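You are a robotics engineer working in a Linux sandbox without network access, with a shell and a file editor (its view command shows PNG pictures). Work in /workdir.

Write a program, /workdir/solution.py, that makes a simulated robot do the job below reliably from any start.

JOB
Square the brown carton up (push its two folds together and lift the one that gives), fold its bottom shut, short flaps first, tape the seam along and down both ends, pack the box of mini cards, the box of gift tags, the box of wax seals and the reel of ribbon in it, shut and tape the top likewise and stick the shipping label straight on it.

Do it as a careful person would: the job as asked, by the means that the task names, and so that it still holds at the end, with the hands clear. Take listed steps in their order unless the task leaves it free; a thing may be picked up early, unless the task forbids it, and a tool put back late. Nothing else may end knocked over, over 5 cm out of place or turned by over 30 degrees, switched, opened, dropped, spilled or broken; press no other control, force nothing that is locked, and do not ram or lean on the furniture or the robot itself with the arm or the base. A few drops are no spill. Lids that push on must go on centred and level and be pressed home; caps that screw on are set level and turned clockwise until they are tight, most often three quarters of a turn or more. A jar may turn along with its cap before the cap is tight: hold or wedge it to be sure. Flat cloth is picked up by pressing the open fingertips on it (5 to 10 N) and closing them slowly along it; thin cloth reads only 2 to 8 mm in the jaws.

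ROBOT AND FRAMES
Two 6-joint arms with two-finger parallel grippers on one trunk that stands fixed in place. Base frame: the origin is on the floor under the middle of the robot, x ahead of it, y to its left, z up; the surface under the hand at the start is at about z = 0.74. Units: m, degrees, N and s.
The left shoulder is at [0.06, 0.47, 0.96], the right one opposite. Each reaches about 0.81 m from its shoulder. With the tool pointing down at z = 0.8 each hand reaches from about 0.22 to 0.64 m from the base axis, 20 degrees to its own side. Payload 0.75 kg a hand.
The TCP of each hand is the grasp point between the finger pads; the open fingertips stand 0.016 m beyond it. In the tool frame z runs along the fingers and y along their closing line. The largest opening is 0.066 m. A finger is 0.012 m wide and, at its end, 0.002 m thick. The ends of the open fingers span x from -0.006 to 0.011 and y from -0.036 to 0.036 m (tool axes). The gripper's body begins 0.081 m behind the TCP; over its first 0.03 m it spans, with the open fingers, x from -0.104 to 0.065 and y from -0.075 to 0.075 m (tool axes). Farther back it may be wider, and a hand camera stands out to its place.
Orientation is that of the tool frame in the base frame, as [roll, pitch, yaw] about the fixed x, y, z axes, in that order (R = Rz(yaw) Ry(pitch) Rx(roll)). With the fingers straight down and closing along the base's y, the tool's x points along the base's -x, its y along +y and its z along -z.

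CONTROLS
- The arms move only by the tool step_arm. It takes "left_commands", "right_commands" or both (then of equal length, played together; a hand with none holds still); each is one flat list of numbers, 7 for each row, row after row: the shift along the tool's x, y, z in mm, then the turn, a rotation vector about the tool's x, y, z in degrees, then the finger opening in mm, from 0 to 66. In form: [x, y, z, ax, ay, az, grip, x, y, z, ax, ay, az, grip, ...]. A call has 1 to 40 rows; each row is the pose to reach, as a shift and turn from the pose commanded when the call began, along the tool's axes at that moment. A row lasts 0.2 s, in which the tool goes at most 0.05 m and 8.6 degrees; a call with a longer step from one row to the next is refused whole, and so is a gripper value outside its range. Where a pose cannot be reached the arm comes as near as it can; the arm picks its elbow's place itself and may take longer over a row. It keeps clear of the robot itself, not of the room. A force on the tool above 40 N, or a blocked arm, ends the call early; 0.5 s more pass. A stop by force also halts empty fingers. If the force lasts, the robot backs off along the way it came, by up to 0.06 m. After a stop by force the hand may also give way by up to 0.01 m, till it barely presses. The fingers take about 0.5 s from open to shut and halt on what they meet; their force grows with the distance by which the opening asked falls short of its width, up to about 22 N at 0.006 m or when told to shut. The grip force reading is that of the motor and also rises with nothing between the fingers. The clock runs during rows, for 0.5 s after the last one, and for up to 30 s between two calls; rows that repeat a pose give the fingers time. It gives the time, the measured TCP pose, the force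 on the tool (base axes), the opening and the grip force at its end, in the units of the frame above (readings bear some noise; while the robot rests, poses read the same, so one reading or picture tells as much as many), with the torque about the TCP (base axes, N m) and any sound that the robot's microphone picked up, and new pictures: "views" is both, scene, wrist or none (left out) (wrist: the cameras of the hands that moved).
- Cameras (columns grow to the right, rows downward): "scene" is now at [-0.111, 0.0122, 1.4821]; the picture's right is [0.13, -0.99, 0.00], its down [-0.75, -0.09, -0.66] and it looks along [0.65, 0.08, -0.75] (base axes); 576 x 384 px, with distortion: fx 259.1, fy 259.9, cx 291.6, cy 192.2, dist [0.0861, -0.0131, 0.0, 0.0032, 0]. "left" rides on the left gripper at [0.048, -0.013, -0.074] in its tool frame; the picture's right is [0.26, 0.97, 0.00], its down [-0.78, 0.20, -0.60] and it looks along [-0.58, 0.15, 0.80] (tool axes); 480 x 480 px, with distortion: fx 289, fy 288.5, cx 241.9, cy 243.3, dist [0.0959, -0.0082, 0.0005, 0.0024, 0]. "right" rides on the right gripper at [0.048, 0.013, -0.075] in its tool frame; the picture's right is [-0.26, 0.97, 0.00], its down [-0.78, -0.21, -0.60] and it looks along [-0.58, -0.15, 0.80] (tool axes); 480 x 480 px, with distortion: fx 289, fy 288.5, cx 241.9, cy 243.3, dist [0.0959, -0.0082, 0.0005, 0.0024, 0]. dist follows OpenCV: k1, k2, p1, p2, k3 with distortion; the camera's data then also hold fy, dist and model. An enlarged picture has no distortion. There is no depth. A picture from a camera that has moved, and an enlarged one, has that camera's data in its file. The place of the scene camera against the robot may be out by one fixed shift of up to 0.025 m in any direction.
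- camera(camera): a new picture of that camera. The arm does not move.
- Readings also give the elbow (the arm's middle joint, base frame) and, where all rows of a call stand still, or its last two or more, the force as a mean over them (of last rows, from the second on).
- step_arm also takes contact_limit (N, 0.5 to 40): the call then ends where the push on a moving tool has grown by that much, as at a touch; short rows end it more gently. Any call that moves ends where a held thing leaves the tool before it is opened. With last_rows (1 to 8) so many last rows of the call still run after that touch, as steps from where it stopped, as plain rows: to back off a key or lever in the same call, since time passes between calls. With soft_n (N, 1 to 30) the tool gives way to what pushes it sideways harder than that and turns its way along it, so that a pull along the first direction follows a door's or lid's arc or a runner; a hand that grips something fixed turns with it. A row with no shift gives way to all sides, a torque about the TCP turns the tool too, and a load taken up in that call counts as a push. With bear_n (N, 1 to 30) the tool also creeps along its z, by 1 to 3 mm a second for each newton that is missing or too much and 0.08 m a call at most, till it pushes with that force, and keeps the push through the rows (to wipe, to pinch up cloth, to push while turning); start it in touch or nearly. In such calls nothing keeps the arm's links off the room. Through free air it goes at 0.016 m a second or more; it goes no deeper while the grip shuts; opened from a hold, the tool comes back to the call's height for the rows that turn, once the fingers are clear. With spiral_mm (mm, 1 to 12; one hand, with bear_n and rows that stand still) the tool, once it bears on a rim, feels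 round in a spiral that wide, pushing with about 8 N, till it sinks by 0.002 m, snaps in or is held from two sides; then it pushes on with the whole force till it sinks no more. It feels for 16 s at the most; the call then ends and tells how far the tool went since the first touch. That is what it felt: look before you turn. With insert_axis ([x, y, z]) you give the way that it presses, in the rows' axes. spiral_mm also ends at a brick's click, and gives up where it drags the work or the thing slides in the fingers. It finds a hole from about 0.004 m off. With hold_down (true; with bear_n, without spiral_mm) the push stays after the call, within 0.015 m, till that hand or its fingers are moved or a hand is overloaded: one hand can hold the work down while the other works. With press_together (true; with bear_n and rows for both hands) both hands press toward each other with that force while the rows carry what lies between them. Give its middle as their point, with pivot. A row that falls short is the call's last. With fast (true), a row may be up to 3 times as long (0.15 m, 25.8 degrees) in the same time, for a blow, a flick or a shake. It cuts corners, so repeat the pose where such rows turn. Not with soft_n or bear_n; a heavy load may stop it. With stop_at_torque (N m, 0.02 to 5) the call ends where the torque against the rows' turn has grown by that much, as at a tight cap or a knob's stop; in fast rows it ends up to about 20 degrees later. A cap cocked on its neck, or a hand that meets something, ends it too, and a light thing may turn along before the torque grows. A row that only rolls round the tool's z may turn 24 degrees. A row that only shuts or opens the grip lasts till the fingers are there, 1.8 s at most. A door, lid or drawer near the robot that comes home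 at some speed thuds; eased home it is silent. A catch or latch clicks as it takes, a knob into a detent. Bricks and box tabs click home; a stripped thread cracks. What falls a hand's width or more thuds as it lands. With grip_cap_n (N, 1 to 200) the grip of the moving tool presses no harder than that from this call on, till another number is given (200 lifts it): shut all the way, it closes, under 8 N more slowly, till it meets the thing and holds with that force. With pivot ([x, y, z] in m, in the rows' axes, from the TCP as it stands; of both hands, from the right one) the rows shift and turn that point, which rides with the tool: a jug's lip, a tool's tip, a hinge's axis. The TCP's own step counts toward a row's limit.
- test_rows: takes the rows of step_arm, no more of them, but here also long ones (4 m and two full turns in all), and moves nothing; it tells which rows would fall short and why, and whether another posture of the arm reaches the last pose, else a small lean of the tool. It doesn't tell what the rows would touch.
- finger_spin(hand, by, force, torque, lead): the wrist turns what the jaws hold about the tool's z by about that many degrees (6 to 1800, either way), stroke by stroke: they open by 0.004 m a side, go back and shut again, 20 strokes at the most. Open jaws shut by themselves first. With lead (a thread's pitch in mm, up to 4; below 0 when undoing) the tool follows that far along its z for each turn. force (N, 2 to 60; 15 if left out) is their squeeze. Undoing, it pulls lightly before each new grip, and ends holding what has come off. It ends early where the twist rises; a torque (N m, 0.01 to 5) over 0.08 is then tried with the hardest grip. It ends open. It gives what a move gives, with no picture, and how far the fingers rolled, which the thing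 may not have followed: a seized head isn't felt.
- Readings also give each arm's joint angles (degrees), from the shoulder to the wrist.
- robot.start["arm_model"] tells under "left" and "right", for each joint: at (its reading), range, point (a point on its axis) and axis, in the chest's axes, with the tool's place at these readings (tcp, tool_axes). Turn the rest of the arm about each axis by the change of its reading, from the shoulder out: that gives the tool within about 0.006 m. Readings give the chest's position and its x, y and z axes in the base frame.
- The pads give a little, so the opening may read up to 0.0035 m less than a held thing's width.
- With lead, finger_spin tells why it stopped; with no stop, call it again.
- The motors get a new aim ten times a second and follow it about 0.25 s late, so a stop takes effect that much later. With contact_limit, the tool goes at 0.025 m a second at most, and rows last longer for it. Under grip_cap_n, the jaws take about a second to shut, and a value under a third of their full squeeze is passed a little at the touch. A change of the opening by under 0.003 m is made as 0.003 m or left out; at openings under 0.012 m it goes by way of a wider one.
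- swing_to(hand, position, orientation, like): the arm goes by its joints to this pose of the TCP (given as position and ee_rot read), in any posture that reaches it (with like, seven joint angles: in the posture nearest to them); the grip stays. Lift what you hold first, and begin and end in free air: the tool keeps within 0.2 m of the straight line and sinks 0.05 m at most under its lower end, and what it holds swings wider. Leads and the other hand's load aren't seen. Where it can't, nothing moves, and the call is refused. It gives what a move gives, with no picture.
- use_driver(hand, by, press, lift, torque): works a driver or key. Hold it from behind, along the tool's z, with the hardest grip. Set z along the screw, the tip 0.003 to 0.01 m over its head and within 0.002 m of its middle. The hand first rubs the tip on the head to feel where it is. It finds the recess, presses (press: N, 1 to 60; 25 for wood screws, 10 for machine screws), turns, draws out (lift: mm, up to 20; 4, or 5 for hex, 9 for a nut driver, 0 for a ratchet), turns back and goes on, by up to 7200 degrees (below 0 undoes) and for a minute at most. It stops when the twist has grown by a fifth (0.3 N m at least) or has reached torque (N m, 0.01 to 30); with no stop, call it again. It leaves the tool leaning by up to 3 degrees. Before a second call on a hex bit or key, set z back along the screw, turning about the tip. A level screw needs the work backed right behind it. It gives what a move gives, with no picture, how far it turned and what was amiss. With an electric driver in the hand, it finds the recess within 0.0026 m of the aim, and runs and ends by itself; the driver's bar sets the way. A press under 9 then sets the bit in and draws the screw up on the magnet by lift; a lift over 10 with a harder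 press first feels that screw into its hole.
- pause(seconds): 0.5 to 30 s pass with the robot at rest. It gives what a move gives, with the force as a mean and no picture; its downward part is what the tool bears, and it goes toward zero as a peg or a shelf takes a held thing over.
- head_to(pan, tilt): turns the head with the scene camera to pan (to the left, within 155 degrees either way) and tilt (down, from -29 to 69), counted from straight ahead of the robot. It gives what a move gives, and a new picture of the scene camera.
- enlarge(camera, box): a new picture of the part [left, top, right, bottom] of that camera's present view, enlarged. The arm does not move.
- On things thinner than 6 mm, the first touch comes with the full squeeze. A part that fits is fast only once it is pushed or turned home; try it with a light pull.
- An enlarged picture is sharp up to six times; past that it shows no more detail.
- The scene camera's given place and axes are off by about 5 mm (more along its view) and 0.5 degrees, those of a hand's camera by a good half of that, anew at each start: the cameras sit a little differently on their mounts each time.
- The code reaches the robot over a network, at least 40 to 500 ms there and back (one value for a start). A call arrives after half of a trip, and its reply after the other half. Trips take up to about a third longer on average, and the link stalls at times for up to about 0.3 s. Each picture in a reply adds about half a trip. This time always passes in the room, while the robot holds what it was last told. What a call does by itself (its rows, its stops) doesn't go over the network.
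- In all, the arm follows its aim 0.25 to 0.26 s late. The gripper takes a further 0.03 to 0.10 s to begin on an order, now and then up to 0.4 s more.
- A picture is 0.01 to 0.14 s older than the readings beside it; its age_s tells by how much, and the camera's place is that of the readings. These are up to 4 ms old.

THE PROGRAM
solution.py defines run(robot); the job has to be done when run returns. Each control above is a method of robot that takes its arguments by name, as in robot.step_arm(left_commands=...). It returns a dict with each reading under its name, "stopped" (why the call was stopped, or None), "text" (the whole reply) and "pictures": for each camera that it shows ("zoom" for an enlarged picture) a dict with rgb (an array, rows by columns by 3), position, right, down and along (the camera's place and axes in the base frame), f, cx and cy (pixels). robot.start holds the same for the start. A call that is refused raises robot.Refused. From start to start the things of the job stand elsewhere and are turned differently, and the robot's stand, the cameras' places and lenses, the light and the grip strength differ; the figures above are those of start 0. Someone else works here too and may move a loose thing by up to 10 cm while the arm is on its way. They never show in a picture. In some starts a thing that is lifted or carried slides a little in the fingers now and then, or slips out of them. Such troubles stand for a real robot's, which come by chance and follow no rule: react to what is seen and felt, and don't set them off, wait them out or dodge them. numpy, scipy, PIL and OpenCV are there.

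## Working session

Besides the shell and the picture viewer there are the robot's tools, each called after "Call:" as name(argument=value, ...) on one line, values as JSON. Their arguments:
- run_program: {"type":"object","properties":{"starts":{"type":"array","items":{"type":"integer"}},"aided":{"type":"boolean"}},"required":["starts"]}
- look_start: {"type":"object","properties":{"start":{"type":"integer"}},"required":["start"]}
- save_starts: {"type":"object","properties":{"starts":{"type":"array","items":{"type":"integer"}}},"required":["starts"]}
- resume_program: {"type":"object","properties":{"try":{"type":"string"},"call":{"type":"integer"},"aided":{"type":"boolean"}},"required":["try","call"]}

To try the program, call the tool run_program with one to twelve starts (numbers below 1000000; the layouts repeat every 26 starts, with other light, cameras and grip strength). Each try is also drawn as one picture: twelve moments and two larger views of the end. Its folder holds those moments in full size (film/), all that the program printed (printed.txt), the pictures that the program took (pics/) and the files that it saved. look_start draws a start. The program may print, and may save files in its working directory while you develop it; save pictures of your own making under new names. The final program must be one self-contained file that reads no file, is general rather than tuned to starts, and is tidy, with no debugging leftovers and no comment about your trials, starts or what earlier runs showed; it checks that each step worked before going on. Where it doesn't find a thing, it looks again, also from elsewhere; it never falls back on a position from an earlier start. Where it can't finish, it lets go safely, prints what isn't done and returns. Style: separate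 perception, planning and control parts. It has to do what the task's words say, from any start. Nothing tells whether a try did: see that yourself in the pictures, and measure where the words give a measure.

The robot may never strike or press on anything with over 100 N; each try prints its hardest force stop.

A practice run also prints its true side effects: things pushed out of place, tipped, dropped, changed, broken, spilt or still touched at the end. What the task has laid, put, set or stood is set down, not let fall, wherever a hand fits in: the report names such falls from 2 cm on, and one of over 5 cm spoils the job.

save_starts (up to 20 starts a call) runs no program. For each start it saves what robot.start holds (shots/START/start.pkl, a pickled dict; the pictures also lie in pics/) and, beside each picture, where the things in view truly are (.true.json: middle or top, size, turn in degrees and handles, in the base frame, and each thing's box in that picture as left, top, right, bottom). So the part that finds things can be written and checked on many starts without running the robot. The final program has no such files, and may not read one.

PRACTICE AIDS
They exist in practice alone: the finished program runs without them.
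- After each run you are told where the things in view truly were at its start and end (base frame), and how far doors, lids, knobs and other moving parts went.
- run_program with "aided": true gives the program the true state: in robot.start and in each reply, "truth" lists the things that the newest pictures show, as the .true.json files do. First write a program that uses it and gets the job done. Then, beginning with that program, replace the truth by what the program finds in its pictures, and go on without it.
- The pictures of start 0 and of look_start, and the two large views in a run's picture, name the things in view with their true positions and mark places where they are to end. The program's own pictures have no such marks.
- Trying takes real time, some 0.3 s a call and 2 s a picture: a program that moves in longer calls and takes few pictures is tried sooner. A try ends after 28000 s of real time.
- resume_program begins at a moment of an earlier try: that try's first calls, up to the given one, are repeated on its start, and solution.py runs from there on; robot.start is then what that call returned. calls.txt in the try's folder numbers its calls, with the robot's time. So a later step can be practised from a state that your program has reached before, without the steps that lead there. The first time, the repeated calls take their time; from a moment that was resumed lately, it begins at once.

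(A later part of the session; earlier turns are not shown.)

```bash
cd /workdir; cat exp/a9.py; cat dev/mk.sh dev/lg.sh; cat dev/dbg.py
```

```text
def kin(J): return J.rim.inv()@(J.rig.pose('right')@J.grip.inv()@ROLLER)-CARD*Z
def main(g,J):
    skew=90-J.corner; N=(3,0,skew-2,0); T=(3,0,0,-1)
    J.roller_to((-0.135,-0.06,*N),speed=0.04)
    J.roller_to((-0.065,-0.06,*N),speed=0.04); tape_note(J,'in',radius=0.16)
    off=0
    for s,h in ((-0.065,-0.04),(-0.065,-0.02),(-0.065,-0.008),(-0.07,0.0),(-0.078,0.006),(-0.085,0.01)):
        J.roller_to((s,h-off,*(N if h<0.003 else T)),speed=0.02); k=kin(J); print(s,h,mm(k),g.width('right'),g.heard); g.heard=''
        off+=0.8*(k[2]-h)
        if h in(-0.02,0.0,0.01): tape_note(J,'',radius=0.16)
    J.roller_to((-0.085,0.002-off,*T),(-0.06,0.002-off,*T),speed=0.02); tape_note(J,'top',radius=0.16)
run=experiment(main,('066_start16',181))
#!/bin/bash
# usage: mk.sh experiment.py
cd /workdir; cat dev/base.py dev/camera.py dev/shapes.py dev/find.py dev/plan.py dev/motion.py dev/eyes.py dev/job.py dev/dbg.py "$@" > solution.py; python3 -m py_compile solution.py; python3 -m pyflakes solution.py 2>/dev/null | grep undefined
exit 0
#!/bin/bash
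n=$(ls /workdir/runs | tail -1 | cut -c1-3); [ -n "$1" ] && n=$(printf %03d $1)
for d in /workdir/runs/${n}_start${2:-*}; do echo "== $d"; grep -v '^calibration' $d/log.txt | cut -c1-260; done
import os, json, pickle, builtins, warnings, time, traceback, copyreg, io
warnings.filterwarnings('ignore')
np.set_printoptions(precision=4,suppress=True,linewidth=200)
def print(*a,**k):
    with open('log.txt','a') as f: builtins.print(*a,file=f)
def truth_of(reply):
    return {t['name']: t for t in (reply.get('truth') or [])}
def f3(v): return np.round(np.asarray(v,float),4).tolist()
def mm(v): return np.round(1000*np.asarray(v,float),1).tolist()
def pack(o):
    if isinstance(o,dict): return {k:pack(v) for k,v in o.items()}
    if type(o) in (list,tuple): return type(o)(pack(v) for v in o)
    if isinstance(o,View): return {'__c':'View','K':o.K,'dist':o.dist,'pose':pack(o.pose),'shape':o.light.shape}
    if hasattr(o,'__dict__'): return {'__c':type(o).__name__,**pack(o.__dict__)}
    return o.copy() if isinstance(o,np.ndarray) else o
def unpack(o):
    if isinstance(o,dict):
        d={k:unpack(v) for k,v in o.items() if k!='__c'}
        if '__c' not in o: return d
        c=globals()[o['__c']]; n=c.__new__(c); n.__dict__.update(d)
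        if c is View: n.light=np.zeros(d['shape'],np.float32)
        return n
    return type(o)(unpack(v) for v in o) if type(o) in (list,tuple) else o
class DRig(Rig):
    """Rig with logging, and with its state saved at each call so that tries can be resumed."""
    def __init__(self, robot):
        super().__init__(robot)
        os.makedirs('pic',exist_ok=True); self.trace=[]; self.n=0; self.truth=truth_of(robot.start); self.states={}; self.fresh=self.truth
    def resume(self,run,call):
        S=pickle.load(open(f'/workdir/runs/{run}/state.pkl','rb')); self.states={k:v for k,v in S.items() if k<=call}
        st=unpack(S[call]); self.n=call; self.truth={**st['truth'],**self.truth}
        self.__dict__.update(st['rig']); self.job.__dict__.update(st['job']); self.job.eyes.__dict__.update(st['eyes'])
    def snap(self):
        J=self.job
        self.states[self.n]=pack(dict(rig={k:getattr(self,k) for k in ('arm','grip','calibration','heard')}|{'last':{k:v for k,v in self.last.items() if k not in('pictures','truth','arm_model')}},truth=self.truth,
            job={k:v for k,v in J.__dict__.items() if k not in('rig','eyes')},eyes={k:v for k,v in J.eyes.__dict__.items() if k!='rig'}))
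    def dump(self):
        self.snap(); pickle.dump(self.states,open('state.pkl','wb')); pickle.dump(self.trace,open('trace.pkl','wb'))
        if self.trace: print('wall',round(self.trace[-1]['wall']-self.trace[0]['wall']),'s, sim',self.last['t'],'calls',self.n)
    def call(self,name,**a):
        self.snap()
        r=super().call(name,**a); self.n+=1
        self.truth.update(truth_of(r))
        extra=[l for l in r['text'].split('\n') if not l.startswith(('left_','right_','chest','head pan','t:'))]
        extra=[l[:110] for l in extra if l!='taken' and 'joints allow' not in l and not l.startswith(('stops so far','stopped in'))]
        self.trace.append(dict(n=self.n,name=name,args=a,reply={k:v for k,v in r.items() if k!='pictures'},wall=time.time()))
        for c,p in (r.get('pictures') or {}).items():
            cv2.imwrite(f'pic/{self.n:03d}_{c}.png',p['rgb'][...,::-1]); self.trace[-1].setdefault('pics',{})[c]={k:v for k,v in p.items() if k!='rgb'}
        if r.get('truth'): self.fresh=truth_of(r)
        if (extra and name!='enlarge') or r.get('stopped'): print(f'  #{self.n} {name} stopped={str(r.get("stopped"))[:90]} {extra}')
        return r
    def play(self,tracks,**o):
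        for s,t in tracks.items():
            over=max(norm(reach_of(s,P)) for P,_ in t)-STRETCH
            if over>0.002: print(f'  !! #{self.n+1} {s} beyond reach by {over:.3f}')
        return super().play(tracks,**o)
    def show(self,tag='',sides=('left','right')):
        for s in sides:
            m=self.pose(s); c=self.goal(s)
            print(f'#{self.n} {tag} {s[0]} tip={f3(m@TIP)} err={mm(m@TIP-c@TIP)} rerr={np.round(rotvec(m.R@c.R.T),1).tolist()} w={self.width(s)} gf={self.last[s+"_gripper_force"]} q={self.joints(s).round().astype(int).tolist()}')
    def parts(self,tag=''):
        T=self.fresh; c=T.get('brown carton',{})
        print(f'#{self.n}',tag,'carton',c.get('centre'),c.get('yaw'),c.get('tilt'),' '.join(f"{''.join(w[0] for w in k[13:].split()[:2]).replace('bb','Bb').replace('bt','Bt')}={t['now']}" for k,t in sorted(T.items()) if 'now' in t and (t['now']>2 or t['now']<-2)))
    def look(self,P,radius,tag=None):
        v=self.job.eyes.close_up(np.asarray(P,float),radius)
        if tag is not None: self.parts(tag)
        return v
def experiment(fn,resume=None):
    def run(robot):
        g=DRig(robot); g.job=Job(g)
        if resume: g.resume(*resume)
        try: fn(g,g.job)
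        except Exception: print(traceback.format_exc()[-900:])
        finally: g.dump()
    return run
def true_carton(g):
    """frame at the body's centre: x left->right wall, y toward the front wall, z toward the top"""
    T=g.fresh; c=T['brown carton']; F=np.array(c['centre'])
    ax=lambda n: unit(T['brown carton '+n]['axis']) if 'brown carton '+n in T else None
    ez=None
    for n,s in (('left wall',-1),('back wall',-1),('right wall',-1)):
        if ax(n) is not None: ez=s*ax(n); break
    ex=None
    for n,s in (('back bottom flap',1),('front bottom flap',-1),('back top flap',-1),('front top flap',1)):
        if ax(n) is not None: ex=s*ax(n); break
    if ex is None: ex=heading(c['yaw'])
    ex=unit(ex-ez*(ex@ez)); ey=np.cross(ez,ex)
    w=[T['brown carton '+n]['now'] for n in ('left wall','right wall') if 'brown carton '+n in T] or [180-T['brown carton back wall']['now']]
    a=np.radians(w[0])
    return Pose(F-0.0715*np.sin(a)*ey+0.07*np.cos(a)*ex,np.column_stack([ex,ey,ez])),w[0]
def note(J,tag,x,share):
    g=J.rig
    try:
        C,w=true_carton(g); T=g.fresh; t=f3(T['brown carton']['centre'][:2] if tag=='lying' else C.p[:2])+[round(yaw_of(C),1),w]
        t+=[f"{k.split()[2][0]}{k.split()[3][0]}={v['now']}" for k,v in sorted(T.items()) if 'flap' in k and abs(v['now'])>2]
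    except Exception as e: t='no truth'
    print(f'#{g.n}',tag,f3(x[:2]),np.round(x[2:],1).tolist(),round(share,2),'TRUE',*t)

def true_gun(g,guess):
    t=g.fresh['blue tape gun']; c=np.array(t['centre']); h=np.array(t['handles'][0]); tilt=t.get('tilt') or 0
    def f(x):
        R=from_rotvec(x)@guess.R
        return np.concatenate([(R@HANDLE-(h-c))/0.0005,[(np.degrees(np.arccos(np.clip(R[2,2],-1,1)))-tilt)/0.4],x/15])
    return Pose(c,from_rotvec(least_squares(f,np.zeros(3)).x)@guess.R)
def gun_note(g,tag,psi=55):
    T=g.pose('right')
    if 'blue tape gun' not in g.fresh: print(f'#{g.n}',tag,'gun not in view'); return
    G=true_gun(g,T@grip_on_gun(psi).inv()); M=G.inv()@T
    print(f'#{g.n}',tag,'tcp in gun',mm(M.p),'psi',round(np.degrees(np.arctan2(M.R[2,2],M.R[0,2])),1),'y',np.round(M.R[:,1],2).tolist(),'roller',f3(G@ROLLER),'w',g.width('right'))
    return G
def tape_note(J,tag,s=0.0,radius=0.21):
    g=J.rig; T=g.pose('right'); G0=T@J.grip.inv(); g.look((J.rim.p+G0.p)/2,radius)
    o=f'#{g.n} {tag} kin roller {mm(J.rim.inv()@(G0@ROLLER)-CARD*Z)} w {g.width("right")} F {(J.rim.R.T@g.force("right")).round(0).tolist()}'
    try:
        C,w=true_carton(g); top=level(*C.p[:2],J.rim.p[2]+CARD,yaw_of(C)); o+=f' carton {mm(C.p[:2])} {yaw_of(C):.1f}'
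        o+=' '+' '.join(f"{k.split()[2][0]}{k.split()[3][0]}={v['now']}" for k,v in sorted(g.fresh.items()) if 'flap' in k and k.split()[2] in('front','back'))
        G=top.inv()@true_gun(g,G0); o+=f' TRUE roller {mm(G@ROLLER)} beta {np.degrees(np.arcsin(-G.R[0,0])):.1f} side {np.degrees(np.arcsin(G.R[2,2])):.1f}'
    except Exception as e: o+=' ?'+str(e)
    print(o,g.heard[-40:]); g.heard=''
```

```bash
cd /workdir; cat dev/plan.py dev/job.py
```

```text
HAND_CAMERA = {s: Pose(vec(0.048, 0.013 * SIGN[s], -0.074), tool_axes(vec(-0.58, -0.15 * SIGN[s], 0.8), x=vec(-0.26 * SIGN[s], 0.97, 0)))
               for s in SIDES}


def parked(side):
    return Pose(vec(0.25, -0.42 * SIGN[side], 1.1), pointing(90, 15 * SIGN[side]))


def toward(side, point):
    """The azimuth from an arm's shoulder to a point."""
    return bearing(point - SHOULDER[side])


def camera_on(side, point, R, distance):
    """The hand's pose, turned as R, from which its camera looks at a point."""
    return Pose(point - R @ (HAND_CAMERA[side] @ (distance * Z)), R)


def calibration_poses(side, middle, count=8):
    """Poses that look at the flat carton with the wrist's joints as different as can be."""
    options = []
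    distance = np.clip(norm(middle - SHOULDER[side]) - 0.38, 0.33, 0.44)
    for pitch, turn, roll in itertools.product((30, 50, 70, 90, 108), range(-60, 61, 20), range(-150, 151, 30)):
        pose = camera_on(side, middle, pointing(pitch, toward(side, middle) + turn, roll), distance)
        q = solve(side, pose)
        if (pose.R @ HAND_CAMERA[side].R)[2, 2] < -0.64 and pose.p[2] > 0.92 and pose.p[0] > 0.25 and abs(q[3]) < 100 \
                and q[4] > 15 and slack(side, pose) > 20:
            options.append((q[3:] * (1, 2, 0.6), pose))
    chosen = options[:1]
    while len(chosen) < min(count, len(options)):
        chosen.append(max(options, key=lambda o: min(norm(o[0] - c[0]) for c in chosen)))
    return [pose for _, pose in sorted(chosen, key=lambda c: c[0][2])]


SITE = vec(0.355, -0.04, -50.0)


def stop_pose(front, back, lift, pitch):
    """The left fingertips, by their lower edge, at the near fold of the lying carton; front is the frame of its front wall."""
    R = pointing(pitch, yaw_of(front))
    return tip_at(front @ vec(-LONG / 2 - 0.012 - back, 0, lift) - TIP_HALF * R[:, 0], R)


def lift_pose(front, angle, radius, lift=0.0):
    """The right fingertips on the wall that rises."""
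    point = vec(LONG / 2 + radius * cos(angle) + 0.006, 0, radius * sin(angle) + 0.003 + lift)
    return tip_at(front @ point, pointing(66, yaw_of(front) + 180))


def flap_pinch(carton, back, bend):
    """The left hand on the back bottom flap, which it bends outward."""
    hinge = carton @ Pose(vec(-0.015, -SHORT / 2 - CARD / 2, -DEEP / 2), rot(X, -bend))
    R = tool_axes(vec(sin(32), 0, cos(32)), x=Z)
    return hinge @ Pose(-0.057 * Z - back * R[:, 2], R)


def standing_up(start, site):
    """The carton's poses from lying to hanging upside down a little above the site."""
    end = Pose(vec(*site[:2], TABLE + DEEP / 2 + FLAP), rot(Z, site[2]) @ rot(X, 180))
    poses = []
    for t in np.linspace(0, 1, 11):
        pose = Pose(start.p + t * (end.p - start.p), rot(Z, t * wrap(site[2] - yaw_of(start))) @ start.R @ rot(X, -90 * t))
        pose.p[2] = TABLE + 0.073 * cos(90 * t) + 0.1205 * sin(90 * t) + 0.04 * min(1, 4 * t)
        poses.append(pose)
    return poses


def short_flap_pose(rim, side, angle, radius=0.052, gap=0.004):
    """A fingertip on the outside of a short flap; rim is the frame of the carton's upper rim, with x along the seam."""
    inward = -SIGN[side] * X
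    point = -inward * LONG / 2 + (radius * cos(angle) + gap * sin(angle) - 0.009) * Z + (radius * sin(angle) - gap * cos(angle)) * inward
    return rim @ tip_at(point, pointing(32, 90 + 90 * SIGN[side]))


def pliers_pose(rim, side, up):
    """The open jaws over a short wall and its flap."""
    options = [rim @ tip_at(vec(SIGN[side] * (LONG / 2 - 0.008), -0.012 * way, up - CARD), tool_axes(vec(0, -way * sin(3), -cos(3)), x=way * Y))
               for way in (1, -1)]
    return min(options, key=lambda pose: abs(solve(side, pose)[5]))


def long_flap_pose(rim, side, inward, up, along=0.0):
    """A fingertip on the outside of a long flap, so far inward of and above its hinge."""
    pitch, turn = (35, 25) if side == 'left' else (35, 0)
    return rim @ tip_at(vec(along, -SIGN[side] * (SHORT / 2 - inward), up), pointing(pitch, SIGN[side] * 90 + turn))


def gun_pose(rim, along, up, lean=3.0, across=0.0, turn=0.0, cant=0.0):
    """The tape gun with its roller's axle at this place over the seam, and its handle leaning ahead."""
    x = -(cos(lean) * Z + sin(lean) * X)
    R = rot(Z, turn) @ rot(X, cant) @ np.column_stack([x, np.cross(Y, x), Y])
    return rim @ Pose(vec(along, across, up + CARD) - R @ ROLLER, R)


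def hold_pose(rim, along, across, up, turn=-62):
    """The left fingertips on the shut long flaps."""
    return rim @ tip_at(vec(along, across, up + CARD + 0.005), pointing(33, turn))


def gun_lifted(gun, rise, pitch):
    """The hand on the handle of the lying gun, when that is raised about its nose by so many degrees."""
    nose = vec(ROLLER[0], HANDLE[1], -0.025)
    raised = Pose(np.zeros(3)).turned(Y, rise, nose)
    return gun @ Pose(raised @ grip_on_gun(0, -0.098, 0.007).p, pointing(pitch, 0))


def gun_shown(pitch):
    """The hand that shows the hanging gun to the scene camera."""
    return Pose(vec(0.42, -0.32, 1.14), pointing(pitch, 55))
class Job:
    def __init__(self, rig):
        self.rig, self.eyes = rig, Eyes(rig)

    def park(self, *sides):
        for s in sides or SIDES:
            if norm(self.rig.goal(s).p - parked(s).p) > 0.01:
                self.rig.swing(s, parked(s))

    def locate_flat(self):
        self.park()
        place = find_flat(self.eyes.scene())
        if place is None:
            raise Trouble('the flat carton is not to be seen')
        view = self.eyes.close_up(vec(*place[:2], TABLE), 0.2)
        return fit_flat(view, place)[0], view

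    def calibrate(self):
        """Learns the errors of joints and cameras from pictures of the flat carton."""
        rig = self.rig
        for _ in range(3):
            rig.calibration = Calibration()
            place, view = self.locate_flat()
            sights = [('scene', view, None, sight_flat(view, place))]
            for side in SIDES:
                for pose in calibration_poses(side, vec(*place[:2], TABLE)):
                    rig.swing(side, pose)
                    rig.call('pause', seconds=0.5)
                    view = self.eyes.hand(side)
                    sights.append((side, view, rig.joints(side), sight_flat(view, place)))
                self.park(side)
            if norm((self.locate_flat()[0] - place) * (1, 1, 0.003)) < 0.003:
                _, miss = rig.calibration.fit([s for s in sights if s[3] is not None], place)
                print('calibration', miss, [s[3] is not None for s in sights], rig.calibration.zero, rig.calibration.mount)
                if miss < 0.002:
                    for side in SIDES:
                        rig.swing(side, parked(side))
                    return
        raise Trouble('the cameras and arms could not be calibrated')

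    def see_lying(self, front, corner):
        """The front wall's frame and the corner's angle of the lying carton, which is about as given."""
        view = self.eyes.close_up(front.p + 0.06 * Z, 0.19)
        fits = [fit_faces([view], lambda x: lying_carton(*x).faces(), (*front.p[:2], yaw_of(front), guess), (0.015, 0.015, 5, 12))
                for guess in (corner, corner - 12, corner + 12)]
        x, share = max(fits, key=lambda fit: fit[1])
        note(self, 'lying', x, share)
        return level(x[0], x[1], TABLE, x[2]), x[3], share

    def lift_fold(self, place):
        """Pushes the two folds together and lifts the one that gives. Returns the frame of the front wall."""
        rig = self.rig
        front = level(place[0], place[1], TABLE, place[2]) @ Pose(-SHORT / 2 * X)
        rig.swing('left', stop_pose(front, 0.02, 0.12, 73), *(stop_pose(front, 0, 0, pitch) for pitch in (73, 60, 48, 36)))
        rig.swing('right', lift_pose(front, 0, 0.16, 0.12), *(lift_pose(front, a, 0.12) for a in range(0, 151, 15)))
        for height in (0.002, 0.0035, 0.001, 0.003, 0.002):
            rig.go({'left': stop_pose(front, 0.004, 0.016, 73), 'right': lift_pose(front, 0, 0.152, 0.016)}, grip=50)
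            rig.settle(*SIDES)
            rig.go({'left': stop_pose(front, 0.004, -0.004, 73), 'right': lift_pose(front, 0, 0.152, height)}, speed=0.05)
            rig.settle('right')
            for radius in np.arange(0.124, 0.103, -0.004):
                rig.go({'right': lift_pose(front, 0, radius, height)}, speed=0.04)
                if norm(rig.force('right')) > 24:
                    break
            rig.show('pushed', ['right']); print(radius, rig.force('right'))
            start, fold = rig.goal('right'), front @ (-LONG / 2 * X)
            rig.go({'right': [Pose(start.turned(front.R[:, 1], -a, fold).p, start.R) for a in (4, 8, 12, 15)]}, speed=0.04)
            rig.show('lift', ['right']); print(rig.force('right'))
            seen, corner, share = self.see_lying(front, 38)
            if corner > 25 and share > 0.6:
                return seen
            rig.go({'right': [lift_pose(front, 10, 0.135), lift_pose(front, 2, 0.148), lift_pose(front, 0, 0.16, 0.02)]}, speed=0.06)
            front = self.see_lying(front, 3)[0]
        raise Trouble('the fold does not rise')

    def square(self, place):
        """Opens the carton and bends its creases past square for so long that it stays square."""
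        rig, front = self.rig, self.lift_fold(place)
        for _ in range(3):
            rig.go({'left': stop_pose(front, -0.004, 0.002, 36)})
            rig.go({'right': [lift_pose(front, a, 0.118) for a in range(50, 121, 10)]}, speed=0.08)
            rig.go({'left': [stop_pose(front, 0.05, 0.03, 36), stop_pose(front, 0.11, 0.15, 36)]})
            front, angle = self.see_lying(front, 122)[0], 136.0
            for _ in range(3):
                rig.go({'right': lift_pose(front, angle, 0.12)}, speed=0.05)
                front, corner, _ = self.see_lying(front, 132)
                if corner > WIDEST - 1:
                    break
                angle += 1 + WIDEST - corner
            rig.call('pause', seconds=5)
            rig.go({'right': [lift_pose(front, a, 0.12) for a in np.linspace(angle, 70, 7)] + [lift_pose(front, 45, 0.22)]}, speed=0.12)
            front, corner, _ = self.see_lying(front, 89)
            if corner > 87.5:
                return front, corner
            rig.go({'left': [stop_pose(front, 0.05, 0.03, 36), stop_pose(front, 0.01, 0.005, 36)], 'right': lift_pose(front, 50, 0.15)})
        raise Trouble('the carton does not stay square')

    def see_standing(self, flaps, spread=10):
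        """Fits the standing carton, with its upper flaps at about these angles."""
        view = self.eyes.close_up(self.rim.p - 0.02 * Z, 0.17)
        start = (*self.rim.p[:2], yaw_of(self.rim), 90, *flaps)
        x, share = fit_faces([view], lambda x: standing_carton(self.upright, *x).faces(), start, (0.015, 0.015, 6, 5) + (spread,) * 4,
                             (0.03, 0.02, 0.012, 0.007, 0.004))
        note(self, 'standing', x, share)
        self.rim, self.corner, self.flaps = self.rim_at(x), x[3], x[4:]
        return share

    def rim_at(self, place):
        return level(place[0], place[1], TABLE + DEEP + (CARD if self.upright else 0.0705), place[2])

    def stand_up(self, front, corner):
        """Takes the carton by a flap and stands it upside down on the site."""
        rig, start = self.rig, lying_carton(*front.p[:2], yaw_of(front), corner).pose
        start = start.shifted(SHORT / 2 * cos(corner) * start.R[:, 0])
        poses = standing_up(start, SITE)
        way = [flap_pinch(pose, 0, 14 - 1.4 * i) for i, pose in enumerate(poses)]
        before = [flap_pinch(start, 0.06, 22).shifted(0.08 * Z), flap_pinch(start, 0.05, 20)]
        rig.go({'right': rig.goal('right').shifted(0.08 * Z)})
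        self.park('right')
        rig.swing('left', *before, *way)
        rig.go({'left': before[1]}, grip=45)
        rig.settle('left')
        rig.go({'left': way[0]}, speed=0.08)
        rig.jaws('left', 0)
        rig.show('pinch', ['left'])
        rig.go({'left': way[1:]}, speed=0.1)
        rig.settle('left')
        rig.go({'left': way[-1].shifted(-0.041 * Z)}, speed=0.04)
        rig.jaws('left', 30)
        rig.go({'left': [flap_pinch(poses[-1], back, 0).shifted(-0.04 * Z) for back in (0.04, 0.11)]})
        self.upright = False
        self.rim = self.rim_at(SITE)
        self.park('left')
        self.see_standing((0, 0, 0, 0), 4)

    def fold_short_flaps(self, start=0):
        """Pushes both short flaps in at once, then creases each between the jaws until it stays down."""
        rig = self.rig
        for s in SIDES:
            rig.swing(s, short_flap_pose(self.rim, s, start, 0.14, 0.06), *(short_flap_pose(self.rim, s, a) for a in (start, 45, 90)))
        rig.go({s: short_flap_pose(self.rim, s, start, gap=0.025) for s in SIDES}, grip=0)
        rig.settle(*SIDES)
        rig.go({s: [short_flap_pose(self.rim, s, a) for a in np.linspace(start, 88, 7)] for s in SIDES}, speed=0.05)
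        rig.show('short')
        rig.go({s: [short_flap_pose(self.rim, s, a) for a in (70, 40)] + [short_flap_pose(self.rim, s, 0, 0.13, 0.05)] for s in SIDES}, speed=0.1)
        self.park()
        self.see_standing((0, 48, 0, 48))
        for s in SIDES:
            self.crease(s)

    def crease(self, side):
        rig = self.rig
        rig.swing(side, pliers_pose(self.rim, side, 0.1))
        rig.go({side: pliers_pose(self.rim, side, 0.06)}, grip=46)
        rig.settle(side)
        rig.go({side: pliers_pose(self.rim, side, -0.036)}, speed=0.05)
        rig.show('pliers', [side])
        for opening in (25, 15, 15, 46):
            rig.jaws(side, opening)
        rig.go({side: pliers_pose(self.rim, side, 0.1)}, speed=0.1)
        self.park(side)
        self.flaps[SHORT_FLAP[side]] = 92
        self.see_standing(self.flaps)

    def fold_long_flaps(self, start=0):
        """Pushes both long flaps down, and leaves the left hand holding them across the seam."""
        rig, rim = self.rig, self.rim
        steps = {'left': ((0.014, 0.052), (0.034, 0.046), (0.044, 0.036), (0.048, 0.02), (0.048, 0.0)),
                 'right': ((0.012, 0.052), (0.03, 0.046), (0.039, 0.034), (0.04, 0.016), (0.038, -0.002))}
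        out = -0.06 * sin(-start) - 0.02
        for s in SIDES:
            rig.swing(s, long_flap_pose(rim, s, out - 0.03, 0.14), *(long_flap_pose(rim, s, *step) for step in steps[s]))
        rig.go({s: long_flap_pose(rim, s, out, 0.052 * cos(start)) for s in SIDES}, grip=0)
        rig.settle(*SIDES)
        rig.go({s: [long_flap_pose(rim, s, *step) for step in steps[s]] for s in SIDES}, speed=0.05)
        rig.go({'left': [long_flap_pose(rim, 'left', 0.045, 0.03), long_flap_pose(rim, 'left', 0.03, 0.065)]}, speed=0.1)
        rig.go({'left': hold_pose(rim, 0.045, 0.018, 0.052)}, grip=66)
        rig.settle('left')
        rig.go({'left': [hold_pose(rim, 0.045, *step) for step in ((0.012, 0.036), (0.002, 0.018), (-0.002, -0.016))]}, speed=0.05)
        rig.show('hold'); rig.look(rim.p, 0.15, 'hold')
        rig.go({'right': [long_flap_pose(rim, 'right', 0.04, 0.025), long_flap_pose(rim, 'right', -0.06, 0.1)]}, speed=0.1)
        self.park('right')
        rig.show('bridge', ['left'])
        self.see_standing((90, 92, 90, 92), 3)

    def see_gun(self, near=None):
        score, gun = find_gun(self.eyes.scene(), near)
        score, gun = find_gun(self.eyes.close_up(gun.p, 0.2), gun.p)
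        print('gun', score, gun)
        return gun

    def see_grip(self):
        hand = self.rig.pose('right')
        score, grip = fit_held_gun(self.eyes.close_up(hand.p - 0.09 * Z, 0.17), hand)
        print('grip', score, grip)
        self.grip = grip_on_gun(*grip)
        return grip[0]

    def take_gun(self):
        """Picks the gun up, and tilts the hand until the gun has swung to the angle that suits taping."""
        rig = self.rig
        self.gun_home = gun = self.see_gun()
        way = [gun_lifted(gun, rise, 80 - 0.35 * rise) for rise in range(0, 71, 10)]
        rig.swing('right', way[0].shifted(0.15 * Z), *way)
        rig.go({'right': way[0].shifted(0.05 * Z)}, grip=44)
        rig.settle('right')
        print('again', find_gun(self.eyes.close_up(gun.p, 0.2), gun.p))
        rig.go({'right': way[0]}, speed=0.05)
        rig.jaws('right', 0)
        rig.go({'right': way[1:] + [way[-1].shifted(0.1 * Z)]}, speed=0.1)
        pitch = 24
        for _ in range(4):
            rig.go({'right': gun_shown(pitch)}, spin=25)
            angle = self.see_grip()
            if angle > 50:
                break
            pitch -= 55 - angle
        rig.go({'right': gun_shown(90 - angle)}, spin=25)
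        self.see_grip()

    def roller_to(self, *places, **options):
        self.rig.go({'right': [gun_pose(self.rim, *place) @ self.grip for place in places]}, **options)
```

```bash
cd /workdir; cat dev/base.py dev/motion.py dev/eyes.py
```

```text
import contextlib
import itertools

import numpy as np
import cv2
from scipy.ndimage import map_coordinates
from scipy.optimize import least_squares, minimize
from scipy.spatial.transform import Rotation

X, Y, Z = np.eye(3)
TABLE = 0.74


class Trouble(Exception):
    """A step has not worked."""


class Stopped(Trouble):
    """An arm has not got to the end of its move."""


class Slipped(Stopped):
    """What a hand held has left it."""


def vec(*a):
    return np.array(a, float)


def unit(v):
    v = np.asarray(v, float)
    return v / np.linalg.norm(v)


def rot(axis, degrees):
    return from_rotvec(unit(axis) * degrees)


def rotvec(R):
    return np.degrees(Rotation.from_matrix(R).as_rotvec())


def from_rotvec(v):
    return cv2.Rodrigues(np.radians(np.asarray(v, float)))[0]


def cos(degrees):
    return np.cos(np.radians(degrees))


def sin(degrees):
    return np.sin(np.radians(degrees))


def norm(v):
    return np.linalg.norm(v, axis=-1)


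def ramp(x, low, high):
    return np.clip((x - low) / (high - low), 0, 1)


def wrap(a, period=360.0):
    return (a + period / 2) % period - period / 2


def heading(degrees):
    return vec(cos(degrees), sin(degrees), 0)


def bearing(v):
    return np.degrees(np.arctan2(v[1], v[0]))


def tool_axes(z, x=None, y=None):
    """Tool orientation with the fingers along z and x (or y) as near as can be to the given way."""
    z = unit(z)
    if x is not None:
        y = unit(np.cross(z, x))
    else:
        y = unit(y - z * (np.asarray(y) @ z))
    return np.column_stack([np.cross(y, z), y, z])


class Pose:
    def __init__(self, p, R=None):
        self.p = np.array(p, float)
        self.R = np.eye(3) if R is None else np.array(R, float)

    def __matmul__(self, other):
        if isinstance(other, Pose):
            return Pose(self.p + self.R @ other.p, self.R @ other.R)
        return self.p + np.asarray(other, float) @ self.R.T

    def inv(self):
        return Pose(-self.R.T @ self.p, self.R.T)

    def shifted(self, d):
        return Pose(self.p + d, self.R)

    def turned(self, axis, degrees, about=None):
        R = rot(axis, degrees)
        about = self.p if about is None else about
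        return Pose(about + R @ (self.p - about), R @ self.R)

    def toward(self, other, s):
        return Pose(self.p + s * (other.p - self.p), self.R @ from_rotvec(s * rotvec(self.R.T @ other.R)))

    def __repr__(self):
        return 'P(%s z%s x%s)' % (np.round(self.p, 4), np.round(self.R[:, 2], 3), np.round(self.R[:, 0], 3))


def nudge(x):
    """The pose of a small shift (m) and turn (degrees), given as six numbers."""
    return Pose(x[:3], from_rotvec(x[3:]))


def level(x, y, z, yaw):
    return Pose(vec(x, y, z), rot(Z, yaw))


def yaw_of(pose):
    return bearing(pose.R[:, 0])


SIDES = ('left', 'right')
SHOULDER = {'left': vec(0.06, 0.47, 0.9601), 'right': vec(0.06, -0.47, 0.9601)}
SIGN = {'left': -1.0, 'right': 1.0}
UPPER, UPPER_BEND, FORE, HAND, STRETCH = 0.3059, 11.3, 0.30, 0.1997, 0.598
LIMITS = np.array([[-175, 175], [-104, 70], [2, 178], [-175, 175], [-105, 126], [-175, 175]], float)
TIP, TIP_HALF = vec(0.0025, 0, 0.016), 0.0065


def chain(side, q):
    """The elbow, the wrist and the tool's pose for joint angles q (the six that move)."""
    s = SIGN[side]
    R1 = rot(Z, s * q[0])
    elbow = SHOULDER[side] + R1 @ rot(Y, q[1] + UPPER_BEND) @ (UPPER * Z)
    R3 = R1 @ rot(Y, q[1] + q[2])
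    wrist = elbow + R3 @ (FORE * Z)
    R6 = R3 @ rot(Z, s * q[3]) @ rot(Y, q[4]) @ rot(Z, s * q[5])
    return elbow, wrist, Pose(wrist + HAND * R6[:, 2], R6)


def reach_of(side, pose):
    """From the shoulder to the wrist."""
    return pose.p - HAND * pose.R[:, 2] - SHOULDER[side]


def solve(side, pose, like=None):
    """Joint angles for a tool pose, with the wrist bent the way that is nearest to like."""
    s, w = SIGN[side], reach_of(side, pose)
    d = np.clip(norm(w), 0.05, STRETCH)
    lean = np.degrees(np.arctan2(np.hypot(w[0], w[1]), w[2]) - np.arccos((UPPER ** 2 + d * d - FORE ** 2) / (2 * UPPER * d)))
    bend = 180 - np.degrees(np.arccos((UPPER ** 2 + FORE ** 2 - d * d) / (2 * UPPER * FORE)))
    q0, q1, q2 = s * bearing(w), lean - UPPER_BEND, bend + UPPER_BEND
    M = (rot(Z, s * q0) @ rot(Y, q1 + q2)).T @ pose.R
    q3, q5 = s * bearing(M[:2, 2]), s * bearing(vec(-M[2, 0], M[2, 1]))
    q4 = np.degrees(np.arccos(np.clip(M[2, 2], -1, 1)))
    if like is not None and abs(wrap(q3 - like[3])) > 90:
        q3, q4, q5 = wrap(q3 + 180), -q4, wrap(q5 + 180)
    return vec(q0, q1, q2, q3, q4, q5)


def posture(side, poses):
    """The better of the wrist's two ways through these poses: its slack and the first joint angles.

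    Slack is degrees to the nearest joint limit, or as many half millimetres to full stretch."""
    ways = []
    for q in (np.zeros(6), vec(0, 0, 0, 180, 0, 0)):
        path = []
        for pose in poses:
            q = solve(side, pose, q)
            path.append(path[-1] + wrap(q - path[-1]) if path else q)
        ways.append((np.minimum(path - LIMITS[:, 0], LIMITS[:, 1] - path).min(0), path[0]))
    margins, q = max(ways, key=lambda way: min(way[0][3:].min(), 40) - 0.01 * abs(way[1][3]))
    return min(margins.min(), min(2000 * (STRETCH - norm(reach_of(side, pose))) for pose in poses)), q


def slack(side, *poses):
    return posture(side, poses)[0]


def pointing(pitch, azimuth, roll=0.0):
    """Tool orientation with the fingers dipped by pitch toward azimuth; at no roll the hand's camera is underneath."""
    return rot(Z, azimuth) @ rot(Y, 90 + pitch) @ rot(Z, roll)


def tip_at(point, R):
    return Pose(point - R @ TIP, R)


class Arm:
    """Turns the pose that is wanted of one arm into the pose to command, allowing for its sag and friction."""

    def __init__(self, side, pose, sent, joints):
        self.side, self.goal, self.sent, self.joints = side, pose, sent, joints
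        self.trim, self.drag = Pose(np.zeros(3)), np.zeros(2)

    def aim(self, goal, zero):
        q = solve(self.side, Pose(goal.p + self.trim.p, self.trim.R @ goal.R), self.joints)
        self.drag = np.clip(self.drag + (q - self.joints)[1:3] / 0.2, -1, 1)
        self.joints = q
        elbow, wrist, tool = chain(self.side, q)
        moment = 8.1 * elbow + 11.9 * wrist + 0.81 * tool.R[:, 2] - 20 * SHOULDER[self.side]
        load = moment @ heading(SIGN[self.side] * q[0])
        lead = vec(0.55 + 0.07 * abs(load), 0.45) * self.drag - vec(0.085 * load, 0.05)
        return chain(self.side, q - zero + vec(0, *lead, 0, 0, 0))[2]


class Rig:
    """The robot, commanded and read in true poses of the base frame."""

    def __init__(self, robot):
        self.robot, self.last, self.calibration = robot, robot.start, Calibration()
        self.arm, self.heard = {}, ''
        self.grip = {s: 1000 * self.width(s) for s in SIDES}
        for s in SIDES:
            self.restart(s)

    def restart(self, side):
        self.arm[side] = Arm(side, self.pose(side), self.reading(side), self.joints(side) + self.calibration.zero[side])

    def reading(self, side):
        return Pose(self.last[side + '_position'], Rotation.from_euler('xyz', self.last[side + '_ee_rot'], degrees=True).as_matrix())

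    def pose(self, side):
        return self.calibration.correction(side, self.joints(side)) @ self.reading(side)

    def tip(self, side):
        return self.pose(side) @ TIP

    def goal(self, side):
        return self.arm[side].goal

    def joints(self, side):
        return np.delete(np.array(self.last[side + '_joint angles'], float), 2)

    def force(self, side):
        return np.array(self.last[side + '_force'], float)

    def width(self, side):
        return self.last[side + '_grip_width']

    def call(self, name, **args):
        try:
            reply = getattr(self.robot, name)(**args)
        except self.robot.Refused as refusal:
            raise Trouble('the robot refused a move (%s)' % refusal)
        if 'left_position' in reply:
            self.last = reply
        self.heard += ' '.join(line for line in reply['text'].split('\n') if 'heard' in line)
        return reply

    def swing(self, side, pose, *then):
        """A move by the joints, through free air, into a posture that also suits the poses to follow."""
        arm = Arm(side, pose, None, posture(side, (pose,) + then)[1])
        arm.drag = np.sign(arm.joints - self.arm[side].joints)[1:3]
        arm.sent = arm.aim(pose, self.calibration.zero[side])
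        reply = self.call('swing_to', hand=side, position=arm.sent.p.tolist(), like=np.insert(arm.joints, 2, 0.0).tolist(),
                          orientation=Rotation.from_matrix(arm.sent.R).as_euler('xyz', degrees=True).tolist())
        self.arm[side] = arm
        self.check(reply, [side])

    def check(self, reply, sides):
        if reply['stopped'] or 'out of reach' in reply['text']:
            for s in sides:
                trim = self.arm[s].trim
                self.restart(s)
                self.arm[s].trim = trim
            why = reply['stopped'] or 'out of reach'
            raise (Slipped if 'left the tool' in why else Stopped)('an arm was stopped: ' + why.split(';')[0])

    def play(self, tracks, **options):
        """Sends rows: tracks maps a side to a list of (pose, opening), one for each row."""
        rows, sent = [], {s: self.arm[s].sent for s in tracks}
        for s in tracks:
            self.arm[s].joints[3] = self.joints(s)[3]
        for step in zip(*tracks.values()):
            aims = {s: self.arm[s].aim(pose, self.calibration.zero[s]) for s, (pose, _) in zip(tracks, step)}
            parts = 1 + int(max(max(norm(aims[s].p - sent[s].p) / 0.047, norm(rotvec(aims[s].R @ sent[s].R.T)) / 8.2) for s in aims))
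            rows += [{s: (sent[s].toward(aims[s], k / parts), *row) for s, row in zip(tracks, step)} for k in range(1, parts + 1)]
            sent = aims
        for i in range(0, len(rows), 40):
            args = {}
            for s in tracks:
                back, numbers = self.arm[s].sent.inv(), []
                for pose, _, grip in (row[s] for row in rows[i:i + 40]):
                    numbers += [*(1000 * (back @ pose).p), *rotvec((back @ pose).R), np.clip(grip, 0, 66)]
                args[s + '_commands'] = [round(float(v), 3) for v in numbers]
            reply = self.call('step_arm', **args, **options)
            for s, row in rows[i:i + 40][-1].items():
                self.arm[s].sent, self.arm[s].goal, self.grip[s] = row
            self.check(reply, tracks)

    def go(self, ways, speed=0.18, spin=38.0, grip=None, rest=0, **options):
        """Moves hands through way points, which are reached together: ways maps a side to a pose or a list of poses."""
        ways = {s: w if isinstance(w, list) else [w] for s, w in ways.items()}
        legs = max(len(w) for w in ways.values())
        ways = {s: [self.goal(s)] + w + [w[-1]] * (legs - len(w)) for s, w in ways.items()}
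        stops = []
        for i in range(legs):
            rows = np.ceil(max(max(norm(w[i + 1].p - w[i].p) / speed, norm(rotvec(w[i].R.T @ w[i + 1].R)) / spin, 1e-3) / 0.2
                               for w in ways.values()))
            stops += [(i, k / rows) for k in np.arange(1, rows + 1)]
        stops += stops[-1:] * rest
        self.play({s: [(w[i].toward(w[i + 1], t), self.grip[s] if grip is None else grip) for i, t in stops]
                   for s, w in ways.items()}, **options)

    def settle(self, *sides):
        """In free air: takes what the hands still lack of their goals into the trim, and makes it up."""
        for _ in range(3):
            off = [s for s in sides if norm(self.tip(s) - self.goal(s) @ TIP) > 0.002]
            for s in off:
                arm, now = self.arm[s], self.pose(s)
                arm.trim = Pose(arm.trim.p + 0.85 * (arm.goal.p - now.p), arm.goal.R @ now.R.T @ arm.trim.R)
            if off:
                self.go({s: self.goal(s) for s in off})

    def jaws(self, side, opening, **options):
        goal = self.goal(side)
        for _ in range(3):
            with contextlib.suppress(Slipped):
                return self.go({side: goal}, grip=opening, rest=1, **options)


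class Eyes:
    """Takes pictures and puts the calibration on them."""

    def __init__(self, rig):
        self.rig, self.white, self.frame = rig, None, None

    def placed(self, name, view):
        view.pose = self.rig.calibration.camera(name, view.pose, self.rig.joints(name) if name in SIDES else None)
        return view

    def scene(self):
        view = View(self.rig.call('head_to', pan=0, tilt=48)['pictures']['scene'])
        self.white, self.frame = view.white, view
        return self.placed('scene', view)

    def close_up(self, point, radius):
        """An enlarged view from the scene camera of what lies within radius of a point."""
        (u, v), half = self.frame.project(point), max(radius * self.frame.scale(point), 32)
        height, width = self.frame.light.shape
        box = [int(max(u - 1.5 * half, 0)), int(max(v - half, 0)), int(min(u + 1.5 * half, width)), int(min(v + half, height))]
        return self.placed('scene', View(self.rig.call('enlarge', camera='scene', box=box)['pictures']['zoom'], self.white))

    def hand(self, side):
        return self.placed(side, View(self.rig.call('camera', camera=side)['pictures'][side]))
```

Call:
resume_program(try="066_start16", call=181, aided=true)

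```text
start 16: the program ran to its end; ended at 294 s after 14 calls; force stops 0; side effects: order back bottom is still touched; order front bottom is still touched; order gun is still touched; picture: runs/067_start16/film.png
truly, at the start (base frame, m): brown carton middle [0.44, 0.0, 0.741], turned -90.0 degrees; box of mini cards middle [0.299, 0.243, 0.757], turned -88.0 degrees; brown carton inside top [0.395, 0.0, 0.813], turned -90.0 degrees; box of gift tags middle [0.345, 0.384, 0.754], turned -103.0 degrees; box of wax seals middle [0.606, 0.231, 0.755], turned -131.0 degrees; reel of ribbon middle [0.492, 0.278, 0.754], turned -41.0 degrees; shipping label middle [0.648, -0.27, 0.815], turned -90.0 degrees; brown carton back bottom flap middle [0.355, -0.14, 0.75], turned to 0.0 degrees (shut 90.0, open 0.0); brown carton front bottom flap middle [0.355, 0.0, 0.741], turned to 0.0 degrees (shut 90.0, open 0.0); brown carton back wall middle [0.44, -0.14, 0.75], turned to 178.0 degrees (shut 90.0, open 0.0); brown carton left bottom flap middle [0.358, 0.03, 0.747], turned to 0.0 degrees (shut 90.0, open 0.0); brown carton left wall middle [0.44, 0.03, 0.747], turned to 2.0 degrees (shut 90.0, open 0.0); brown carton back top flap middle [0.525, -0.14, 0.75], turned to 0.0 degrees (shut 90.0, open 0.0); brown carton front top flap middle [0.525, 0.0, 0.741], turned to 0.0 degrees (shut 90.0, open 0.0); brown carton left top flap middle [0.522, 0.03, 0.747], turned to 0.0 degrees (shut 90.0, open 0.0); blue tape gun middle [0.474, -0.416, 0.769], turned 10.0 degrees
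truly, at the end (base frame, m): brown carton middle [0.296, -0.092, 0.86], turned -47.0 degrees; box of mini cards middle [0.299, 0.243, 0.757], turned -88.0 degrees; brown carton inside top [0.349, -0.044, 0.905], turned -47.0 degrees; box of gift tags middle [0.345, 0.384, 0.754], turned -103.0 degrees; box of wax seals middle [0.606, 0.231, 0.755], turned -131.0 degrees; reel of ribbon middle [0.492, 0.278, 0.754], turned -41.0 degrees; shipping label middle [0.648, -0.27, 0.815], turned -90.0 degrees; brown carton right bottom flap middle [0.397, -0.094, 0.906], turned to 91.9 degrees (shut 90.0, open 0.0); brown carton back bottom flap middle [0.38, -0.024, 0.91], turned to 90.4 degrees (shut 90.0, open 0.0); brown carton front bottom flap middle [0.322, -0.068, 0.91], turned to 90.4 degrees (shut 90.0, open 0.0); brown carton right wall middle [0.42, -0.121, 0.86], turned to 87.2 degrees (shut 90.0, open 0.0); brown carton left bottom flap middle [0.305, 0.001, 0.907], turned to 90.4 degrees (shut 90.0, open 0.0); blue tape gun middle [0.285, 0.03, 1.069], turned 137.0 degrees; brown carton left wall middle [0.282, 0.029, 0.86], turned to 87.2 degrees (shut 90.0, open 0.0); brown carton front top flap middle [0.297, -0.092, 0.775], turned to 1.1 degrees (shut 90.0, open 0.0); brown carton left top flap middle [0.282, 0.029, 0.778], turned to -0.0 degrees (shut 90.0, open 0.0)
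truly, parts that move: brown carton back bottom flap turns from 90 (shut) to 0 (open) degrees: 0 at the start, 0 to 90.4 on the way, 90.4 at the end; brown carton front bottom flap turns from 90 (shut) to 0 (open) degrees: 0 at the start, 0 to 90.4 on the way, 90.4 at the end; brown carton back wall turns from 90 (shut) to 0 (open) degrees: 178 at the start, 178 to 178 on the way, 178 at the end; brown carton left bottom flap turns from 90 (shut) to 0 (open) degrees: 0 at the start, 0 to 90.4 on the way, 90.4 at the end; brown carton left wall turns from 90 (shut) to 0 (open) degrees: 2 at the start, 2 to 87.2 on the way, 87.2 at the end; brown carton back top flap turns from 90 (shut) to 0 (open) degrees: 0 at the start, 0 to 0 on the way, 0 at the end; brown carton front top flap turns from 90 (shut) to 0 (open) degrees: 0 at the start, 0 to 3 on the way, 1.1 at the end; brown carton left top flap turns from 90 (shut) to 0 (open) degrees: 0 at the start, 0 to 0 on the way, -0 at the end
```

```bash
cd /workdir; dev/lg.sh; cat dev/walls.py dev/crop.py dev/mm.py
```

```text
== /workdir/runs/067_start16
#184 in kin roller [-95.9, -1.5, -53.7] w 0.0228 F [-15.0, 15.0, -2.0] carton [349.6, -47.8] -47.0 bb=90.3 fb=90.3 ft=2.9 TRUE roller [-111.0, 3.6, -52.4] beta 12.1 side -0.0 
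  #185 step_arm stopped=None ['heard: rip']
-0.065 -0.04 [-94.1, -0.0, -33.2] 0.0229 heard: rip
-0.065 -0.02 [-93.8, 1.3, -20.0] 0.0229 
#187  kin roller [-93.8, 1.3, -20.0] w 0.0229 F [-4.0, -1.0, -13.0] carton [349.6, -47.8] -47.0 bb=90.3 fb=90.3 ft=2.9 TRUE roller [-110.3, 1.7, -19.4] beta 12.1 side -1.0 
  #188 step_arm stopped=None ['heard: rip']
-0.065 -0.008 [-93.5, 0.9, -7.4] 0.023 heard: rip
-0.07 0.0 [-86.4, 3.4, 6.6] 0.023 
#190  kin roller [-86.4, 3.4, 6.6] w 0.023 F [7.0, -15.0, -11.0] carton [349.6, -47.8] -47.0 bb=90.3 fb=90.4 ft=2.9 TRUE roller [-104.8, 2.4, 6.9] beta 11.3 side -1.0 
-0.078 0.006 [-90.2, 1.4, 7.4] 0.0228 
  #192 step_arm stopped=None ['heard: rip']
-0.085 0.01 [-92.0, 5.6, 12.2] 0.0219 heard: rip
#193  kin roller [-92.0, 5.6, 12.2] w 0.0219 F [9.0, -13.0, -11.0] carton [349.6, -47.8] -47.0 bb=90.4 fb=90.4 ft=2.9 TRUE roller [-82.7, 6.1, 11.0] beta 3.8 side -1.0 
  #194 step_arm stopped=None ['heard: rip']
#195 top kin roller [-68.0, 7.1, 12.2] w 0.0217 F [-10.0, 13.0, 9.0] carton [350.6, -45.8] -47.0 bb=90.4 fb=90.4 ft=1.1 TRUE roller [-60.7, 5.1, 10.5] beta 4.4 side -0.0 heard: rip
wall 35 s, sim 293.6 calls 195
import sys
exec(open('/workdir/dev/tools.py').read())
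# walls.py run:call[:start] ... near wall and top, rectified
ims=[]
for it in sys.argv[1:]:
    a=it.split(':'); run,n=int(a[0]),int(a[1]); S=a[2] if len(a)>2 else '*'
    v=load(run,n,S); J=state(run,n+1 if n+1 in trace(run,S) else n,S)['job']; R=J['rim']; ey=R.R@heading(180-J['corner'])
    top=rectify(v,R@vec(0,0,CARD),-ey,R.R[:,0],(-0.08,0.08),(-0.103,0.115),0.0005); wall=rectify(v,R@vec(-0.103,0,CARD),-ey,Z,(-0.08,0.08),(-0.08,0),0.0005)
    ims.append(cv2.putText(np.vstack([top,wall]),it,(3,14),0,0.5,(255,0,0)))
sheet(ims,len(ims))
import sys
exec(open('/workdir/dev/tools.py').read())
# crop.py cols s,lat,h,radius run:call[:start] ...
cols=int(sys.argv[1]); s,l,h,rad=map(float,sys.argv[2].split(',')); ims=[]
for it in sys.argv[3:]:
    a=it.split(':'); run,n=int(a[0]),int(a[1]); S=a[2] if len(a)>2 else '*'
    v=load(run,n,S); P=state(run,n,S)['job']['rim']@vec(s,l,h); c=v.project(P); k=200/(rad*v.scale(P))
    im=cv2.warpAffine(np.ascontiguousarray(v.rgb),np.array([[k,0,200-k*c[0]],[0,k,200-k*c[1]]]),(400,400),flags=cv2.INTER_CUBIC)
    ims.append(cv2.putText(im,it,(3,14),0,0.5,(255,0,0)))
sheet(ims,cols)
#!/usr/bin/env python3
"""mm.py cols scale run item... : montage of pictures of a run (items: call numbers or globs)"""
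import sys,glob,os
sys.path.insert(0,'/workdir/dev')
from PIL import Image, ImageDraw
cols=int(sys.argv[1]); sc=float(sys.argv[2]); run=sys.argv[3]
d=sorted(glob.glob('/workdir/runs/*'))[-1] if run=='-' else glob.glob(f'/workdir/runs/{int(run):03d}_*')[0]
ps=[]
allp=sorted(glob.glob(d+'/pic/*.png'))
for it in sys.argv[4:]:
    if it.isdigit(): ps+=sorted(glob.glob(f'{d}/pic/{int(it):03d}_*.png'))
    elif it[0]=='L': ps+=allp[-int(it[1:]):]
    elif '-' in it and it.replace('-','').isdigit():
        a,b=map(int,it.split('-')); ps+=[p for p in allp if a<=int(os.path.basename(p).split('_')[0])<=b]
    else: ps+=sorted(glob.glob(f'{d}/{it}'))
if not ps: print("no pictures"); sys.exit()
ims=[Image.open(p).convert('RGB') for p in ps]
h=int(384*sc); w=int(576*sc)
if all(i.width==i.height for i in ims): w=h=int(480*sc)
ims=[i.resize((min(w,int(i.width*h/i.height)),min(h,int(i.height*w/i.width))),Image.LANCZOS) for i in ims]
M=Image.new('RGB',(w*cols,h*((len(ims)+cols-1)//cols)))
for k,i in enumerate(ims):
    M.paste(i,((k%cols)*w,(k//cols)*h)); ImageDraw.Draw(M).text(((k%cols)*w+3,(k//cols)*h+3),os.path.basename(ps[k]),fill=(255,0,0))
M.save('/workdir/out/m.png'); print(d,len(ims),M.size)
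```

```bash
cd /workdir; python3 dev/walls.py 67:187 67:190 67:193 67:195; cp out/m.png out/m1.png; python3 dev/mm.py 2 1.2 - 184 190 193 195
```

```text
/workdir/runs/067_start16 4 (1382, 920)
```

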